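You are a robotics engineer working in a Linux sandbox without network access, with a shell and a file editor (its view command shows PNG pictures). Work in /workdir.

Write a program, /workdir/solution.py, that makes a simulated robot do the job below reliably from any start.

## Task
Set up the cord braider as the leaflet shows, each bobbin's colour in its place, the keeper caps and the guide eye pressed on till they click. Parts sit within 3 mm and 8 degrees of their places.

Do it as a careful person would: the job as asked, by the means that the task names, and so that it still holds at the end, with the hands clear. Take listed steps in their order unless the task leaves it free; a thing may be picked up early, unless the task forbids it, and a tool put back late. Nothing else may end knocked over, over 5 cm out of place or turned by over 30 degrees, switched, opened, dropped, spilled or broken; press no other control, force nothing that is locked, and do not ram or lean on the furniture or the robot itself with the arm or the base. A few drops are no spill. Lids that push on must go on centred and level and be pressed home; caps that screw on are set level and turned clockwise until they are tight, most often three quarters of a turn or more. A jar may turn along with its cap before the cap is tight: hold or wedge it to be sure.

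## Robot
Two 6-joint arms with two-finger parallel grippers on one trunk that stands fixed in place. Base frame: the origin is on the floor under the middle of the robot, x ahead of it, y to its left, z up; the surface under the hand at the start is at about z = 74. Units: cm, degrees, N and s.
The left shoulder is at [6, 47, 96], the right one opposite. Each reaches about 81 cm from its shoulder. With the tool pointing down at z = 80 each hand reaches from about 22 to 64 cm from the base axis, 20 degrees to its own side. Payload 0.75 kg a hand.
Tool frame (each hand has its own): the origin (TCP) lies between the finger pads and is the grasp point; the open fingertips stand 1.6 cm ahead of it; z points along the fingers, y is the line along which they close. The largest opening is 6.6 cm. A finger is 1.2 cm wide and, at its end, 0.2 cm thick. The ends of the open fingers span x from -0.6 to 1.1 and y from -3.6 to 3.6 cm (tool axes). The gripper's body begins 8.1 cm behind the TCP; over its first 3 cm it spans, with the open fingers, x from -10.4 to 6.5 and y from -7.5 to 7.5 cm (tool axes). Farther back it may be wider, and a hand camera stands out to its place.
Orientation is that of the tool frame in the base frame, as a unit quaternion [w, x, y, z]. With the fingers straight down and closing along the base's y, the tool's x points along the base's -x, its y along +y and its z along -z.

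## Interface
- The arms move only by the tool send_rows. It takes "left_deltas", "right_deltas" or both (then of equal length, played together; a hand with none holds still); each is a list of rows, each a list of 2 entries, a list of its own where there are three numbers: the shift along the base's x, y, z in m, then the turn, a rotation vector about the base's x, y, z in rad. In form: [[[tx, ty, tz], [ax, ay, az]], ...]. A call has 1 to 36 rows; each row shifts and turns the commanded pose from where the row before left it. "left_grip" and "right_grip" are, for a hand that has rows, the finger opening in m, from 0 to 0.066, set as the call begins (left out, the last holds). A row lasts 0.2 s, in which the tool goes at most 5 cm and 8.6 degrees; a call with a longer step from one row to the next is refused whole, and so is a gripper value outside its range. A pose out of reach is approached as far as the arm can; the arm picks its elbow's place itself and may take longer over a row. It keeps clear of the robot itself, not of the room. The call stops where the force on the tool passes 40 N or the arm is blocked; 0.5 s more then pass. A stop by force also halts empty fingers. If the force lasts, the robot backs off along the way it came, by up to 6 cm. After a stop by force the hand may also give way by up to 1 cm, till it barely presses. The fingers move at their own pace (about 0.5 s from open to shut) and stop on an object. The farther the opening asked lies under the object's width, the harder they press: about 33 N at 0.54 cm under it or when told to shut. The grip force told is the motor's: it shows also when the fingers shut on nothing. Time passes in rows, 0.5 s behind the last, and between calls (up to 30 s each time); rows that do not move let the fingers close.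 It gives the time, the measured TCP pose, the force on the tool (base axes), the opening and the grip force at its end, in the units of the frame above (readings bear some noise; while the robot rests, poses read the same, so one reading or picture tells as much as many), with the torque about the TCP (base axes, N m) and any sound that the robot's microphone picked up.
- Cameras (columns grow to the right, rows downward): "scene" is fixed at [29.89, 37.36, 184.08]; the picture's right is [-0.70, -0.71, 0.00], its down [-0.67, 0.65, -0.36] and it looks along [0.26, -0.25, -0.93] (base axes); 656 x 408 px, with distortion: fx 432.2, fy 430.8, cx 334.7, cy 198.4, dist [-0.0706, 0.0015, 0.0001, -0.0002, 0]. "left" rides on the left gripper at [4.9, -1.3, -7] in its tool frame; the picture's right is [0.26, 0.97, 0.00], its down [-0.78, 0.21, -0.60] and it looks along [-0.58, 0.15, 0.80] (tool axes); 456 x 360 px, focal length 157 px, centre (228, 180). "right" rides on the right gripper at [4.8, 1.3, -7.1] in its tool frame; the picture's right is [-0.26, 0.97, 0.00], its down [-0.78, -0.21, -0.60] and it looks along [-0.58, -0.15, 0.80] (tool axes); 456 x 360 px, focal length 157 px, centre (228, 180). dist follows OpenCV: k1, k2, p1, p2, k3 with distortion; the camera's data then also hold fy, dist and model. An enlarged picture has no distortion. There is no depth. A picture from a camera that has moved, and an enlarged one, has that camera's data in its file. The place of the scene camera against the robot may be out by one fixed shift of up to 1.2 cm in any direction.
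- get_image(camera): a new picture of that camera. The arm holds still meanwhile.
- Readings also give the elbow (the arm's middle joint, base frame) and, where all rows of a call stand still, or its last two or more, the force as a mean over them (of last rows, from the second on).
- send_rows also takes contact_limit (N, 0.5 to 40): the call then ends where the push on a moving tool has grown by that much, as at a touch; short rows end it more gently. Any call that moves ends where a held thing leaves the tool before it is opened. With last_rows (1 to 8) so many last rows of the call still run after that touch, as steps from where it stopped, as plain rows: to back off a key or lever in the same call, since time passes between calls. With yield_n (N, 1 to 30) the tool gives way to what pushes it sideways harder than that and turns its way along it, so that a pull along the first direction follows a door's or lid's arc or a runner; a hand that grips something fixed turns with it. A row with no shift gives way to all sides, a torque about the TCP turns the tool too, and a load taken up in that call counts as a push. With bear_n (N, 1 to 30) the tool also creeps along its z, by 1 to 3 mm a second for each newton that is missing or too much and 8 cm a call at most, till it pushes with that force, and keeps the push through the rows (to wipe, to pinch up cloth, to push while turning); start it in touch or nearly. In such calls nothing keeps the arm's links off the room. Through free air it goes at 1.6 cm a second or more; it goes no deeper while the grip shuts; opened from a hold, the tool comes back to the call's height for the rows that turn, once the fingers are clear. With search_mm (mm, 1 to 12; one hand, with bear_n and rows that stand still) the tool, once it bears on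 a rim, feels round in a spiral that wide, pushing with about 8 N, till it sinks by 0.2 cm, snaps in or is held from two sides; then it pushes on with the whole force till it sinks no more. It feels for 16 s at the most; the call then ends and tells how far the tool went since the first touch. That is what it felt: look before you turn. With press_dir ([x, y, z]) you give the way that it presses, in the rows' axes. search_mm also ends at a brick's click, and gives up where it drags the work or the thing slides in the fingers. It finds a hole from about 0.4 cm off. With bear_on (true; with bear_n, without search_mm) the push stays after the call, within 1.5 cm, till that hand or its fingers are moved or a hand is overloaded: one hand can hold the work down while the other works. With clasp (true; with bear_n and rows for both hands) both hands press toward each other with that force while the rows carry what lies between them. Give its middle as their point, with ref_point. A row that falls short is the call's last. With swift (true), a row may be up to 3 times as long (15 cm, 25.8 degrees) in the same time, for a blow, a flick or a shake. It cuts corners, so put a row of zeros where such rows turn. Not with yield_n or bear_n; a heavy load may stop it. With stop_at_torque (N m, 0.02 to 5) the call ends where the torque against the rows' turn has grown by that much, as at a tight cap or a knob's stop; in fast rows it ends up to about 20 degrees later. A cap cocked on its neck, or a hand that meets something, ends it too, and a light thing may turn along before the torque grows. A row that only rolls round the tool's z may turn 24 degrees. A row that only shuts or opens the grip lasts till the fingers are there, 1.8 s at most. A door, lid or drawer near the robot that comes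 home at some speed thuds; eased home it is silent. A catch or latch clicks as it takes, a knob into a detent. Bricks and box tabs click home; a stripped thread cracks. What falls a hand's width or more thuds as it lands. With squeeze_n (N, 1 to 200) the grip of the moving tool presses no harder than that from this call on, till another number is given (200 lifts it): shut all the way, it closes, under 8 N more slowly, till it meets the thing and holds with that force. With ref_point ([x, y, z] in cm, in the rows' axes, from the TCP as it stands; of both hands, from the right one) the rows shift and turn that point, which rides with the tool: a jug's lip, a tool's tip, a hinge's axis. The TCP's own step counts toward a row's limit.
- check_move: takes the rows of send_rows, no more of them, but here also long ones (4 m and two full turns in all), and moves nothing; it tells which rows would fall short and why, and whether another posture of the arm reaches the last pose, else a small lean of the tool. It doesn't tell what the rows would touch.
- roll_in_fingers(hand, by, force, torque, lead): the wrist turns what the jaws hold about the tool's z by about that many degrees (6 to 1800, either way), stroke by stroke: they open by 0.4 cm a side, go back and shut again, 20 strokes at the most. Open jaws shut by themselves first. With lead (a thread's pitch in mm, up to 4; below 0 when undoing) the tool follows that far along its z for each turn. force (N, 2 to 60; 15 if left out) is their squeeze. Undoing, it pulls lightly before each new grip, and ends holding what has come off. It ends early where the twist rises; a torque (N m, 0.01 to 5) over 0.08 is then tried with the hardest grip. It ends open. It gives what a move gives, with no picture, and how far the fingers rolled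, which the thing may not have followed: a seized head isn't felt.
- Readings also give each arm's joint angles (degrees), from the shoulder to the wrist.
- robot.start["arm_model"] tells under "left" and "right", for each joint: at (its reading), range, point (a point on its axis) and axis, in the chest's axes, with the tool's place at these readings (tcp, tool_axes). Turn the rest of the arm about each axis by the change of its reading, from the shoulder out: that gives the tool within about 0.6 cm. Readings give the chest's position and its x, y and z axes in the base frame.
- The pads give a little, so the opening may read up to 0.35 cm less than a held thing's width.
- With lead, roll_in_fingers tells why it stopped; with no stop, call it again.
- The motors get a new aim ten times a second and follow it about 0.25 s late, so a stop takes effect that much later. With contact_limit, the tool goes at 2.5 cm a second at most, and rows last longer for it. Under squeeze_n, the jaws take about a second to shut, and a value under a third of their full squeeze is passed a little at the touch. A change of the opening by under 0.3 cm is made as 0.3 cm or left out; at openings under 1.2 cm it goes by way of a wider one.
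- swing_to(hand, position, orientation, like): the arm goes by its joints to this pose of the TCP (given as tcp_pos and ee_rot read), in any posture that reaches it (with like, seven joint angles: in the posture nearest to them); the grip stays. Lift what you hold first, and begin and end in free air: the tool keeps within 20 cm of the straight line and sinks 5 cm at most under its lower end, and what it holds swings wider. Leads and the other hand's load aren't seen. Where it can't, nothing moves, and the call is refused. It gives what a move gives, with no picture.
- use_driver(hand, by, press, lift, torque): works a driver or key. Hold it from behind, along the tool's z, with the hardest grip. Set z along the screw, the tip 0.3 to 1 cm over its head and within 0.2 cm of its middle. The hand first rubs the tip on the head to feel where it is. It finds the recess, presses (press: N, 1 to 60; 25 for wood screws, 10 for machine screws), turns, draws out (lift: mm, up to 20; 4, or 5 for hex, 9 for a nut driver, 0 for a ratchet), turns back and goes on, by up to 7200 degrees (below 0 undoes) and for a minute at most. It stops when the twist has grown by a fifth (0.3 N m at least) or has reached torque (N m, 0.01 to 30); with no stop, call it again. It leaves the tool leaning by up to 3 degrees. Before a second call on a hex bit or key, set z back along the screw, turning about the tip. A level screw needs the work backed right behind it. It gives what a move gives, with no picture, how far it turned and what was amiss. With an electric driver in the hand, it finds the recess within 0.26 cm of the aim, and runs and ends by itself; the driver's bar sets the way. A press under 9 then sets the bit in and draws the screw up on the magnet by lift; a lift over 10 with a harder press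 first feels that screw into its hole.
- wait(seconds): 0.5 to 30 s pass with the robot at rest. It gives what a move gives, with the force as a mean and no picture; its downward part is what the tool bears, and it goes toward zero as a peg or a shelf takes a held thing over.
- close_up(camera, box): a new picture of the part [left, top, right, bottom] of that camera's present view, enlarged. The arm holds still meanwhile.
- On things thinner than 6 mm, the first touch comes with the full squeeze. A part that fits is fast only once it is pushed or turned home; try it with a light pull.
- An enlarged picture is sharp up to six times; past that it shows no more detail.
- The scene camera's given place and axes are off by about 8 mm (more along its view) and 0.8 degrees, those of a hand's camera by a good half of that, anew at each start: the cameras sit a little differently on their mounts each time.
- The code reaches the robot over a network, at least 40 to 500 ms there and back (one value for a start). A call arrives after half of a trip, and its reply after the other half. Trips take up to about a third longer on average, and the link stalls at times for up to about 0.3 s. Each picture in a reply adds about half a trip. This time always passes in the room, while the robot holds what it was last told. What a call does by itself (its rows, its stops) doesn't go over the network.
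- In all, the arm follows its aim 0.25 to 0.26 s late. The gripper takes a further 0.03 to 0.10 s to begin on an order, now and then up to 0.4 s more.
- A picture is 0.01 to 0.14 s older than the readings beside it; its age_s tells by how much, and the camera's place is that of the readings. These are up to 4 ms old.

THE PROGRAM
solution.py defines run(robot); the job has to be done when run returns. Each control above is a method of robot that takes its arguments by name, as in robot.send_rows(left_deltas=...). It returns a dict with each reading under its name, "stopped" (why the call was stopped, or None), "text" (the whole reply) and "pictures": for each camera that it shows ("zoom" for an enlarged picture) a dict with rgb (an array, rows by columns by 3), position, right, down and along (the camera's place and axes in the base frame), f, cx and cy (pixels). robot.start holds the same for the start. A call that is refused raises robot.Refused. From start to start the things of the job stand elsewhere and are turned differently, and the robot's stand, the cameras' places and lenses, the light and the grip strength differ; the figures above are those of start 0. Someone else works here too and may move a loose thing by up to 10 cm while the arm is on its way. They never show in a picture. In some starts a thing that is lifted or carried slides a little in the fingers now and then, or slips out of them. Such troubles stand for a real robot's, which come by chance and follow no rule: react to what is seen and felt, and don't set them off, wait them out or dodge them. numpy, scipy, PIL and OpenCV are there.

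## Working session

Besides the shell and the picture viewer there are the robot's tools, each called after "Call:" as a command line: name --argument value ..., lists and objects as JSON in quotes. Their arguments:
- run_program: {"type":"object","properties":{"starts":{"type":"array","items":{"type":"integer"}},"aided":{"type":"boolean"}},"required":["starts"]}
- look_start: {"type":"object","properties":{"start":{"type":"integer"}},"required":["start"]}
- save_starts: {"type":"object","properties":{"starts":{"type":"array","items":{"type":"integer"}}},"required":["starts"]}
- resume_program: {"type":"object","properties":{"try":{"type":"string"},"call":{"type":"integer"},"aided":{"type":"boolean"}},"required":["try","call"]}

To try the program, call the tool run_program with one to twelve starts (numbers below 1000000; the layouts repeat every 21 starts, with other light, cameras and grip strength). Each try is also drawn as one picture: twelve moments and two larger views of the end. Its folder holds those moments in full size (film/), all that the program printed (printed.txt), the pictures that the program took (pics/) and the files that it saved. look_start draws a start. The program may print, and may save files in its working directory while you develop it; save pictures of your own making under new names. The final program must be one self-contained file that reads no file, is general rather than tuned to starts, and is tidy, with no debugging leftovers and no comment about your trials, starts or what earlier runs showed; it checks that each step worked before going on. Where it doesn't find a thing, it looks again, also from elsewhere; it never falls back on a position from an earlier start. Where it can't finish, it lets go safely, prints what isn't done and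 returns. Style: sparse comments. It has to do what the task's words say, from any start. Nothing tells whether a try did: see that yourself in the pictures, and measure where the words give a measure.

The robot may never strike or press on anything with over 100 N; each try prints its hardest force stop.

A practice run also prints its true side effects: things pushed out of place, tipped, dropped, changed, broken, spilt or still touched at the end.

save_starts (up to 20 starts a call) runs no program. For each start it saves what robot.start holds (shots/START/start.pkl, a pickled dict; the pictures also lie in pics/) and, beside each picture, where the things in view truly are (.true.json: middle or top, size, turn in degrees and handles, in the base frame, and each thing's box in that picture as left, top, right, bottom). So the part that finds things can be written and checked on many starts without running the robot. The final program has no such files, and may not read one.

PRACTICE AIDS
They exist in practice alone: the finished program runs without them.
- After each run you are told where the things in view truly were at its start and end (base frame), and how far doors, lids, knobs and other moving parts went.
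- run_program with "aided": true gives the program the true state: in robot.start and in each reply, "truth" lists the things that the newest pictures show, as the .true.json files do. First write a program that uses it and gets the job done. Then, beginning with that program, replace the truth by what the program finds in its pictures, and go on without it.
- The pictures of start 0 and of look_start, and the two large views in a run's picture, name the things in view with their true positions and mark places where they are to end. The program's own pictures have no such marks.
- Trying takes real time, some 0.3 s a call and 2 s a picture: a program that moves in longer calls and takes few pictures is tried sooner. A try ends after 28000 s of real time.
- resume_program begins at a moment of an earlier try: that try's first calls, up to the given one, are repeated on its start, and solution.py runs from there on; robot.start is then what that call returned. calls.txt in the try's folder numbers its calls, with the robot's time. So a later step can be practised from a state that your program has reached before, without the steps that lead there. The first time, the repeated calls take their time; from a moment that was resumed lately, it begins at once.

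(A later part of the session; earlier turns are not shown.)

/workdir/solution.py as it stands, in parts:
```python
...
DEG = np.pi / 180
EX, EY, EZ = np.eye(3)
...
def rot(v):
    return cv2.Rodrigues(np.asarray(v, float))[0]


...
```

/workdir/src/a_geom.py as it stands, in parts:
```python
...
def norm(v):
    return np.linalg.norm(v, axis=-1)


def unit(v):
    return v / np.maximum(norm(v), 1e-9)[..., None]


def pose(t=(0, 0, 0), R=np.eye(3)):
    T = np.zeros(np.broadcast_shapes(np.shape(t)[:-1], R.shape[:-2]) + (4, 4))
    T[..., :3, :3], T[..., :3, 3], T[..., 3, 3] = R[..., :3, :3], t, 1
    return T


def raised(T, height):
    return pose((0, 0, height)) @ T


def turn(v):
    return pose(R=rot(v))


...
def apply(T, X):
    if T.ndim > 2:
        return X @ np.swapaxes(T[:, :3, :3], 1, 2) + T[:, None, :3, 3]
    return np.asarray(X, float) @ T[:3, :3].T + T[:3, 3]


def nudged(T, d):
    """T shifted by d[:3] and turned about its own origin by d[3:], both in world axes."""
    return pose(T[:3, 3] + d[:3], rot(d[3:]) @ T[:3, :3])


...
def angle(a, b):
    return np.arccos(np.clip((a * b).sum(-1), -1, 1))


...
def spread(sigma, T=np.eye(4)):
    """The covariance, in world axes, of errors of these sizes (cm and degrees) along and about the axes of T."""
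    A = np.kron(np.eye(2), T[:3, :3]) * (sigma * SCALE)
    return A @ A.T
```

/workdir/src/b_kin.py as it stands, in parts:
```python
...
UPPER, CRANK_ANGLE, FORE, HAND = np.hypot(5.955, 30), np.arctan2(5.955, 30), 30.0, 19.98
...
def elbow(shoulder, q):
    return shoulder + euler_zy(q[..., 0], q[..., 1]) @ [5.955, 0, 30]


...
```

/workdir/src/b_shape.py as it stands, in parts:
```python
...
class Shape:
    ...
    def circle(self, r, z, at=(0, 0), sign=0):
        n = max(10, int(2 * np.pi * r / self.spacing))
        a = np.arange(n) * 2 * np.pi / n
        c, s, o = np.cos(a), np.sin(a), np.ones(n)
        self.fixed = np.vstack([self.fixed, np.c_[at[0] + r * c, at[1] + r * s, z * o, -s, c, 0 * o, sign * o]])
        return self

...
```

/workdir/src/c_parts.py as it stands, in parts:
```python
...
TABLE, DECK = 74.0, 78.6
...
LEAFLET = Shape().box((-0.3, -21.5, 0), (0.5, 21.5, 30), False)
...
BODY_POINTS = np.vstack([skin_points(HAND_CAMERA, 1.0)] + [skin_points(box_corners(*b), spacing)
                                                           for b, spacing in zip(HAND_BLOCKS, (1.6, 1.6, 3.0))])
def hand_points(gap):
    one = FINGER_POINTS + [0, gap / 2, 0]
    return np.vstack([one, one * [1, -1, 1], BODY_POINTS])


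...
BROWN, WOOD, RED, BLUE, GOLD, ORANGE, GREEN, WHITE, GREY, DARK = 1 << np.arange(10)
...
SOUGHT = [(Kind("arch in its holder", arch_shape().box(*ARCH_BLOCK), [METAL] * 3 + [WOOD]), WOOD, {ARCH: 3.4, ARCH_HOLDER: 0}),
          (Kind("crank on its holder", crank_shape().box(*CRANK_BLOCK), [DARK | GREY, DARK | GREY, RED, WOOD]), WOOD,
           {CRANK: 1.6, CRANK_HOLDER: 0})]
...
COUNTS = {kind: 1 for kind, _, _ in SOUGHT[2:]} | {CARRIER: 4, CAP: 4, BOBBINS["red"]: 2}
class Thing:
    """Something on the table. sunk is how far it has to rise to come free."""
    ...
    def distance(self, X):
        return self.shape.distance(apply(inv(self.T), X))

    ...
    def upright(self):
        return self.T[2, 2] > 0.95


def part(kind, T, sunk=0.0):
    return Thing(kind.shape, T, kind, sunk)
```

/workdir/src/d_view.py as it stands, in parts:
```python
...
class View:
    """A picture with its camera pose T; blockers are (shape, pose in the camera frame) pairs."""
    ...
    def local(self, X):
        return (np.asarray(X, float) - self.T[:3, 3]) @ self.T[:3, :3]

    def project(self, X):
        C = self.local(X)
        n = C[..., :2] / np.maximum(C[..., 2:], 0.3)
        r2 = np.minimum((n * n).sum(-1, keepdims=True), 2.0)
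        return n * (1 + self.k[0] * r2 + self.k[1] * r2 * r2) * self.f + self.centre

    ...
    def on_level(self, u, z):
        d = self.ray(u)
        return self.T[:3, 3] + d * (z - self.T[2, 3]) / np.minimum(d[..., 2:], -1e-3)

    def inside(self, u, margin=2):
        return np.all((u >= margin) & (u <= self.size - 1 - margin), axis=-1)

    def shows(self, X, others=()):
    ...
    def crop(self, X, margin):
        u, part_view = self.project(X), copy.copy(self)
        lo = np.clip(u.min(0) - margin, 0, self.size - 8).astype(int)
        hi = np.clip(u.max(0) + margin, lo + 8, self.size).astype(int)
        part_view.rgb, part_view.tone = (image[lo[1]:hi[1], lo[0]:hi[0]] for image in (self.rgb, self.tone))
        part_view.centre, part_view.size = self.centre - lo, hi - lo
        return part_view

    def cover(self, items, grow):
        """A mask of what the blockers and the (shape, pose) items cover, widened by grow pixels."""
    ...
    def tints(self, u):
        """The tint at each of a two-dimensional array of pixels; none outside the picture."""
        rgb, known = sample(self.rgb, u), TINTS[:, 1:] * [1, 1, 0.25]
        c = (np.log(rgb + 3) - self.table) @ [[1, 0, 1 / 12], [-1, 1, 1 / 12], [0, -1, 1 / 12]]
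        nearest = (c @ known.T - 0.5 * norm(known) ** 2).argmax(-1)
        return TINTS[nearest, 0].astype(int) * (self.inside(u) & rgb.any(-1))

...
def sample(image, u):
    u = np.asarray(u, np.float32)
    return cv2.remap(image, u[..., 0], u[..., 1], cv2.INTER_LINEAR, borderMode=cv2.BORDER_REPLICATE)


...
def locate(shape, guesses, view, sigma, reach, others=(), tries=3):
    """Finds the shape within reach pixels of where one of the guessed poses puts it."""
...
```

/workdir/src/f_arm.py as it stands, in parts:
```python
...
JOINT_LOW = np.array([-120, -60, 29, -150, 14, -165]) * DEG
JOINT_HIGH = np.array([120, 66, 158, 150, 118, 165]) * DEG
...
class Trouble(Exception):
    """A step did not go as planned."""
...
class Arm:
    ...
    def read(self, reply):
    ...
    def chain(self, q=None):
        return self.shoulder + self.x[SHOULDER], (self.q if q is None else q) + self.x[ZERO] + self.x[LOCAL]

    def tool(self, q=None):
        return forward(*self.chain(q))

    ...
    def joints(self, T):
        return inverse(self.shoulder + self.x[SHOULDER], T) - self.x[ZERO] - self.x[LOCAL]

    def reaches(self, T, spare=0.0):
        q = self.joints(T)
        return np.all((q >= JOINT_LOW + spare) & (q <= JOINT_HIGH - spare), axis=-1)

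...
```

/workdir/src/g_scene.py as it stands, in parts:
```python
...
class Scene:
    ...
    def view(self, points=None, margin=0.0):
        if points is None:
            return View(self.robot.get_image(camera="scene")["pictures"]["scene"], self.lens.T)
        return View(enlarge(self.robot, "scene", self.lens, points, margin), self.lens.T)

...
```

```bash
cd /workdir; rm src/g_scene.py; cat > src/g_find.py <<'E'
# ---------------------------------------------------------------- finding things

def level_grid(x0, x1, y0, y1, z, step):
    x, y = np.meshgrid(np.arange(x0, x1, step), np.arange(y0, y1, step), indexing="ij")
    return np.stack([x, y, np.full_like(x, z)], -1)


def placed(things):
    return [(t.shape, t.T) for t in things]


def occluders(view, thing, things):
    line = np.linspace(view.T[:3, 3], thing.T[:3, 3], 60)
    size = norm(thing.box() - thing.T[:3, 3]).max()
    return placed(t for t in things if t is not thing and t.distance(line).min() < size + 1)


def likeness(view, thing, things):
    """The shares of the thing's visible spots that have its own tints and the table's, and the share that is visible."""
    seen = view.tints(view.project(thing.spots()[None]))[0]
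    weights = thing.kind.weights * view.shows(thing.spots(), occluders(view, thing, things)) * (seen > 0)
    total = max(weights.sum(), 1e-6)
    return weights @ (seen & thing.kind.paints > 0) / total, weights @ (seen == BROWN) / total, total


def overflow(view, thing, things):
    """The share of a rim round the thing's picture that has the thing's tints with nothing else to explain them."""
    width = int(0.3 * view.scale(thing.T)) + 1
    rim = view.cover(placed([thing]), 2 * width) > view.cover(placed([thing] + things), width)
    if not rim.any():
        return 0.0
    return np.mean(view.tints(np.argwhere(rim)[None, ::3, ::-1]) & np.bitwise_or.reduce(thing.kind.paints) > 0)


def seeds(view, tint, things, cell=0.2):
    """Yields the pixels at the hearts of patches of the tint that none of the things explains, the widest first."""
    u = view.project(level_grid(19, 82, -70, 70, TABLE, cell))
    mask = (view.tints(u) & tint > 0).astype(np.uint8)
    if tint & GREY:
        mask[sample(view.cover(placed(things[:1]), 4), u) > 0] = 0
    mask = cv2.morphologyEx(mask, cv2.MORPH_CLOSE, cv2.getStructuringElement(cv2.MORPH_ELLIPSE, (5, 5)))
    rank = 1 - 0.4 * sample(view.cover(placed(things[:1]), 4), u).astype(np.float32)
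    for _ in range(12):
        mask[sample(view.cover(placed(things[1:]), 3), u) > 0] = 0
        width = cv2.distanceTransform(np.pad(mask, 1), cv2.DIST_L2, 5)[1:-1, 1:-1] * cell
        width *= (width > 0.55) * (width < (8 if tint == WOOD else 3.6)) * (width >= cv2.dilate(width, np.ones((7, 7))))
        heart = np.unravel_index(np.argmax(width * rank), mask.shape)
        if width[heart] * rank[heart] == 0:
            return
        cv2.circle(rank, (int(heart[1]), int(heart[0])), int((1.5 * width[heart] + 1) / cell), 0, -1)
        yield u[heart]


def supports(view, u, things):
    """The heights of the table and of the flat tops on which something that shows at pixel u may lie."""
    levels = {TABLE}
    for thing in things:
        for centre, half, _ in [] if thing.loose else thing.shape.bodies:
            top = apply(thing.T, centre + half[2] * EZ)[2]
            if half[:2].min() > 2 and abs(thing.distance(view.on_level(u, top + 0.9) - 0.9 * EZ)) < 0.3:
                levels.add(top)
    return levels


def candidates(view, kind, tint, u, rest):
    """For each heading, how well the kind's tints can agree with the picture near pixel u, and in which pose."""
    yaws = [0] if kind.turned and abs(rest[2, 2]) > 0.99 else np.arange(0, 2 * np.pi, min(1.2 / kind.size, 0.3))
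    for T in [turn(yaw * EZ) @ rest for yaw in yaws]:
        spots = apply(T, kind.spots)
        anchors = spots[kind.paints & tint > 0]
        anchors = np.vstack([anchors[::2], (anchors[1::2] + anchors.mean(0)) / 2, anchors.mean(0)])
        shifts = view.on_level(u, anchors[:, 2:]) - anchors
        seen = view.tints(view.project(spots + shifts[:, None]))
        score = np.where(seen & kind.paints, 1, 0.35 * (seen != BROWN)) @ kind.weights
        yield score.max(), pose(shifts[score.argmax()]) @ T


def evidence(view, thing, fit, things):
    """How strongly the view speaks for the thing at the fitted pose; above 1 it is believed."""
    thing.T = fit.T
    own, _, visible = likeness(view, thing, things)
    spill = overflow(view, thing, things)
    apart = min(t.distance(thing.spots()).min() for t in things) > -0.35 or thing.sunk
    LOGS.append((thing.kind.name, fit.T, fit.share, fit.count, own, visible, apart, spill))  #D
    plausible = apart and visible > 0.5 and own > 0.5 and spill < 0.3
    return (fit.share - 0.5) * np.sqrt(fit.count) * (own - spill) * (1.25 if thing.upright() else 1) if plausible else 0


def identify(view, kind, tint, u, things):
    """The pose in which a thing of the kind best explains what shows round pixel u, if any does."""
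    levels = supports(view, u, things) if kind.loose else [TABLE]
    groups = [sorted(candidates(view, kind, tint, u, raised(rest, level)), key=lambda c: -c[0])[:14]
              for rest in kind.rests for level in levels]
    least, found = max(0.5, max(group[0][0] for group in groups) - 0.2), [(0.9, None)]
    for guesses in filter(None, ([T for score, T in group if score > least] for group in groups)):
        thing = part(kind, guesses[0])
        reach = int((1.2 + 0.05 * kind.size) * view.scale(thing.T))
        near = view.crop(np.vstack([part(kind, T).box() for T in guesses]), 2 * reach + 12)
        sigma, others = spread([1, 1, 0.1, 1, 1, 8]), occluders(view, thing, things)
        fit = locate(kind.shape, guesses, near, sigma, reach, others, min(len(guesses) + 1, 4))
        found.append((evidence(near, thing, fit, things), fit.T))
    return max(found, key=lambda f: f[0])[1]


def missing(things):
    return [kind for kind, count in COUNTS.items() if sum(t.kind is kind for t in things) < count]


def find_missing(view, things, places=()):
    """Adds what the view shows of the missing things, at the given places or anywhere. things[0] is the base."""
    for place in places:
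        if place.kind in missing(things):
            thing, reach = copy.copy(place), int(0.4 * view.scale(place.T)) + 3
            near = view.crop(place.box(), 2 * reach + 12)
            fit = locate(place.shape, place.T, near, spread([0.2, 0.2, 0.4, 1, 1, 1]), reach, occluders(view, place, things))
            if fit.share > 0.65 and evidence(near, thing, fit, things) > 1.5:
                things.append(copy.copy(place))
    for kind, tint, pieces in SOUGHT:
        hearts = seeds(view, tint, things)
        while set(pieces) <= set(missing(things)) and (u := next(hearts, None)) is not None:
            T = identify(view, kind, tint, u, things)
            if T is not None:
                things += [part(piece, T, sunk) for piece, sunk in pieces.items()]


def find_leaflet(view, base):
    """The leaflet, by the line on which the large white sheet behind the base meets the table."""
    cells = level_grid(base[0, 3] + 11, 92, -60, 70, TABLE, 0.4)
    white = (view.tints(view.project(cells)) & (WHITE | GREY) > 0).astype(np.uint8)
    count, labels, stats, _ = cv2.connectedComponentsWithStats(cv2.morphologyEx(white, cv2.MORPH_OPEN, np.ones((3, 3))))
    if count < 2:
        return []
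    sheet = labels == 1 + stats[1:, cv2.CC_STAT_AREA].argmax()
    front = cells[sheet.argmax(0), np.arange(sheet.shape[1])][sheet.any(0)]
    lines = [(turn(a * DEG * EZ), front @ rot(a * DEG * EZ)) for a in np.arange(-20, 21, 0.5)]
    T, edge = max(((T, X[np.abs(X[:, 0] - x) < 0.5]) for T, X in lines for x in X[::8, 0]), key=lambda line: len(line[1]))
    return [Thing(LEAFLET, T @ pose((edge.min(0) + edge.max(0)) / 2, rot(25 * DEG * EY)))] if len(edge) > 50 else []


def base_guess(view, step=0.25):
    """The pose of the base at which its four dark rings show best."""
    X = level_grid(20, 80, -50, 50, DECK, step)
    tone = sample(view.tone.mean(-1), view.project(X))
    dark = np.clip(cv2.GaussianBlur(tone, (0, 0), 2.5) - tone, 0, 0.12)
    r = norm(np.mgrid[-16:17, -16:17].T) * step
    ring = np.exp(-((r - 3.15) / 0.25) ** 2) - 0.5 * np.exp(-((r - 3.15) / 0.5) ** 2)
    rings = cv2.filter2D(dark, -1, ring.astype(np.float32))
    found = []
    for a in np.arange(-45, 45, 3) * DEG:
        spokes = np.round([rot((a + k * np.pi / 2) * EZ)[:2, 0] * 4.4 / step for k in range(4)]).astype(int)
        score = sum(np.roll(rings, tuple(s), (0, 1)) for s in spokes)
        found.append((score.max(), a, X.reshape(-1, 3)[score.argmax()]))
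    _, a, at = max(found, key=lambda f: f[0])
    return pose(at, rot(a * EZ))


E
cat > src/h_plan.py <<'E'
# ---------------------------------------------------------------- grasps, ways and routes

def clearance(X, slack, things, limit=3.0):
    """How near each set of points X[i], each point with its own slack, comes to the table or to a thing."""
    best = np.minimum((X[..., 2] + slack).min(1) - TABLE, limit)
    boxes = [t.box() for t in things]
    i, j = np.nonzero(X[..., 2] + slack < max(b[:, 2].max() for b in boxes) + limit)
    X, slack = X[i, j], slack[j]
    columns = X.T.copy()
    for thing, box in zip(things, boxes):
        lo, hi = box.min(0) - limit, box.max(0) + limit
        near = np.flatnonzero((columns[1] > lo[1]) & (columns[1] < hi[1]) & (columns[2] < hi[2] - slack))
        near = near[(columns[0, near] > lo[0]) & (columns[0, near] < hi[0])]
        np.minimum.at(best, i[near], thing.distance(X[near]) + slack[near])
    return best


def room(arm, q, gap, things, loaded=False):
    """The clearance of the hand and forearm at each set of joint angles; the fingertips need less of it."""
    if len(q) > 400:
        return np.concatenate([room(arm, some, gap, things, loaded) for some in np.array_split(q, 2)])
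    T, points = arm.tool(q), hand_points(gap)
    slack = np.interp(points[:, 2], [-7, 0], [0, 0.9])
    if loaded:
        points = np.vstack([points, apply(arm.hold, arm.held.kind.points)])
        slack = np.r_[slack, np.full(len(arm.held.kind.points), 0.3)]
    wrist, bend = T[:, :3, 3] - HAND * T[:, :3, 2], elbow(*arm.chain(q))
    forearm = np.linspace(wrist, bend, 8, axis=1)
    return clearance(np.concatenate([apply(T, points), forearm], 1), np.r_[slack, [-3.0] * 8], things)


def posture_cost(q):
    _, _, bend, twist, wrist, roll = (q / DEG).T
    over = np.stack([45 - bend, 37 - bend, 28 - wrist, np.abs(twist) - 35, np.abs(roll) - 45], 1)
    return np.square(np.maximum(over, 0) / [10, 1.8, 12, 60, 100]).sum(1)


def handling_costs(arm, T, thing, things):
    """The cost of taking or leaving the thing, as it lies, with the tool at each of the poses T."""
    kind, cost = thing.kind, np.full(len(T), np.inf)
    high, cant = raised(T, thing.sunk + 2.5), T[:, 2, 1] * kind.turned
    k = np.flatnonzero(arm.reaches(T) & arm.reaches(high) & (np.abs(cant) < 0.36))
    k = k[apply(T[k], BODY_POINTS[::7])[..., 2].min(1) > TABLE]
    if len(k):
        q, above = arm.joints(T[k]), arm.joints(high[k])
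        clear = np.minimum(room(arm, q, kind.opening, things + [thing]), room(arm, above, kind.opening, things))
        lean = angle(T[k, :3, 2], -EZ) / DEG
        cost[k] = (posture_cost(q) + (lean / (22 if thing.sunk else 30)) ** 2 + (cant[k] / 0.15) ** 2
                   + 12 * np.maximum(1.2 - clear, 0) ** 2 + 0.3 * (3 - clear) + np.where(clear < 0, np.inf, 0))
    return cost


def grasp_table(arms, place, things):
    """The cost of each arm, turn and grasp for the part at this place."""
    kind, things = place.kind, [t for t in things if t is not place]
    T = (place.T @ kind.turns[:, None] @ kind.grasps).reshape(-1, 4, 4)
    costs = np.reshape([handling_costs(arm, T, place, things) for arm in arms], (len(arms), len(kind.turns), -1))
    return costs + kind.cost


def overlaps(place, thing):
    return thing.distance(place.spots()).min() < 0


def best_move(arms, source, here, place, there):
    """The cost of the best move between two places with these grasp tables, and (arm, turn, grasp, place)."""
    total = here + there.min(1, keepdims=True)
    i, k, grasp = np.unravel_index(total.argmin(), total.shape)
    return total.min() + 5, [(arms[i], k, grasp, place)]


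def within_reach(arm, T):
    """Joint angles for the tool poses, each drawn toward the shoulder as far as is needed."""
    d = T[..., :3, 3] - HAND * T[..., :3, 2] - arm.chain()[0]
    excess = np.maximum(norm(d[..., :2]) - np.sqrt(np.maximum(59.5 ** 2 - d[..., 2] ** 2, 0)), 0)
    return np.clip(arm.joints(pose(-unit(d * [1, 1, 0]) * excess[..., None]) @ T), JOINT_LOW, JOINT_HIGH)


def free_way(arm, goal, things):
    """Corner points, in joint angles, of a short and high way to the goal: a lazily checked road map."""
    ends, loaded, rng = np.array([arm.aim, goal]), arm.held is not None, np.random.default_rng(0)
    tools, at_ends = arm.tool(ends), room(arm, ends, arm.gap, things, loaded)
    hang = apply(arm.hold, arm.held.kind.points)[:, 2].max() if loaded else 1.6

    def lack(q):
        away = norm(arm.tool(q)[:, None, :3, 3] - tools[:, :3, 3])
        return np.minimum((at_ends - 0.25 + 0.1 * away).min(1), 2.5) - room(arm, q, arm.gap, things, loaded)

    poses, lacks = [raised(T, h) for T in tools for h in (3, 6, 10, 14, 19, 25)], {}
    for extra, allowed in ((0, 0), (40, 0), (60, 0.3), (0, 0.9)):
        poses += [nudged(raised(tools[i % 2], rng.uniform(3, 26)), rng.normal(0, [5, 7, 1, 0.2, 0.2, 0.4]))
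                  for i in range(extra)]
        nodes = np.vstack([ends, np.nan_to_num(within_reach(arm, np.array(poses)))])
        tips, usable = arm.tool(nodes)[:, :3, 3], lack(nodes) <= allowed
        low = np.maximum(89 + hang - tips[:, 2], 0)
        steps = np.abs(nodes - nodes[:, None]) @ [45, 45, 35, 15, 15, 8]
        cost = (3 + 0.3 * steps + norm((tips - tips[:, None])[..., :2]) * (1 + 0.25 * (low + low[:, None])))
        cost *= usable & usable[:, None]
        while (before := dijkstra(cost, indices=1, return_predecessors=True)[1])[0] >= 0:
            way = [0]
            while way[-1] != 1:
                way.append(before[way[-1]])
            for i, j in zip(way, way[1:]):
                if (i, j) not in lacks:
                    lacks[i, j] = lacks[j, i] = lack(np.linspace(nodes[i], nodes[j], int(steps[i, j] / 1.5) + 2)).max()
                if lacks[i, j] > allowed:
                    cost[i, j] = cost[j, i] = 0
                    break
            else:
                return nodes[way[1:]]
    raise Trouble("no free way for the %s hand" % arm.name)


E
python - <<'E'
s=open('/workdir/src/d_view.py').read()
s=s.replace("""    def inside(self, u, margin=2):""","""    def scale(self, T):
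        \"\"\"Pixels to the centimetre at the origin of T.\"\"\"
        return self.f[0] / max(self.local(T[:3, 3])[2], 0.5 * norm(self.local(T[:3, 3])))

    def inside(self, u, margin=2):""")
open('/workdir/src/d_view.py','w').write(s)
E
```

```text
(no output)
```

```bash
cd /workdir; python - <<'E'
exec(open('/workdir/ex/dev.py').read())
raw=pickle.load(open('runs/015_start15/raw.pkl','rb'))
for i,(jpg,f,c,T,Ts) in enumerate(raw):
    if i%4: continue
    rgb=cv2.imdecode(jpg,1)[...,::-1]
    v=View(dict(rgb=rgb,f=f[0],cx=c[0]+.5,cy=c[1]+.5),T)
    c=np.log(v.rgb[::4, ::4].reshape(-1, 3) + 3); br=np.all((c[:, :2] - c[:, 1:] > 0.08) & (c[:, :2] - c[:, 1:] < 0.42), axis=1)
    print(i,'zoom %.1f'%(f[0]/157),'brown %.2f'%br.mean(),'rg %.2f gb %.2f br %.2f'%(v.table[0]-v.table[1],v.table[1]-v.table[2],v.table.mean()),'mean %.0f'%v.rgb.mean())
E
```

```text
0 zoom 1.7 brown 0.89 rg 0.23 gb 0.30 br 4.32 mean 67
4 zoom 1.7 brown 0.28 rg 0.23 gb 0.28 br 4.38 mean 61
8 zoom 1.7 brown 0.73 rg 0.22 gb 0.31 br 4.25 mean 59
12 zoom 2.1 brown 0.34 rg 0.22 gb 0.27 br 4.26 mean 81
16 zoom 1.6 brown 0.38 rg 0.17 gb 0.14 br 3.82 mean 74
20 zoom 1.7 brown 0.59 rg 0.23 gb 0.31 br 4.20 mean 69
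24 zoom 2.7 brown 0.71 rg 0.26 gb 0.30 br 4.29 mean 65
28 zoom 3.1 brown 0.82 rg 0.27 gb 0.28 br 4.12 mean 59
32 zoom 2.4 brown 0.33 rg 0.22 gb 0.31 br 4.29 mean 69
36 zoom 2.4 brown 0.58 rg 0.23 gb 0.30 br 4.17 mean 60
40 zoom 1.7 brown 0.71 rg 0.27 gb 0.33 br 4.20 mean 68
44 zoom 2.3 brown 0.32 rg 0.27 gb 0.30 br 4.35 mean 75
48 zoom 2.5 brown 0.45 rg 0.17 gb 0.25 br 3.88 mean 64
52 zoom 5.0 brown 0.88 rg 0.27 gb 0.32 br 4.28 mean 69
56 zoom 3.9 brown 0.96 rg 0.24 gb 0.28 br 4.36 mean 76
60 zoom 5.5 brown 0.43 rg 0.23 gb 0.29 br 4.45 mean 86
64 zoom 5.6 brown 0.69 rg 0.27 gb 0.31 br 4.34 mean 78
68 zoom 4.4 brown 0.88 rg 0.27 gb 0.28 br 4.30 mean 71
72 zoom 4.5 brown 0.36 rg 0.26 gb 0.32 br 4.23 mean 70
76 zoom 5.1 brown 0.32 rg 0.13 gb 0.19 br 3.35 mean 51
80 zoom 1.2 brown 0.48 rg 0.21 gb 0.27 br 4.41 mean 91
84 zoom 2.6 brown 0.92 rg 0.26 gb 0.29 br 4.46 mean 85
88 zoom 5.0 brown 0.64 rg 0.27 gb 0.26 br 4.23 mean 84
```

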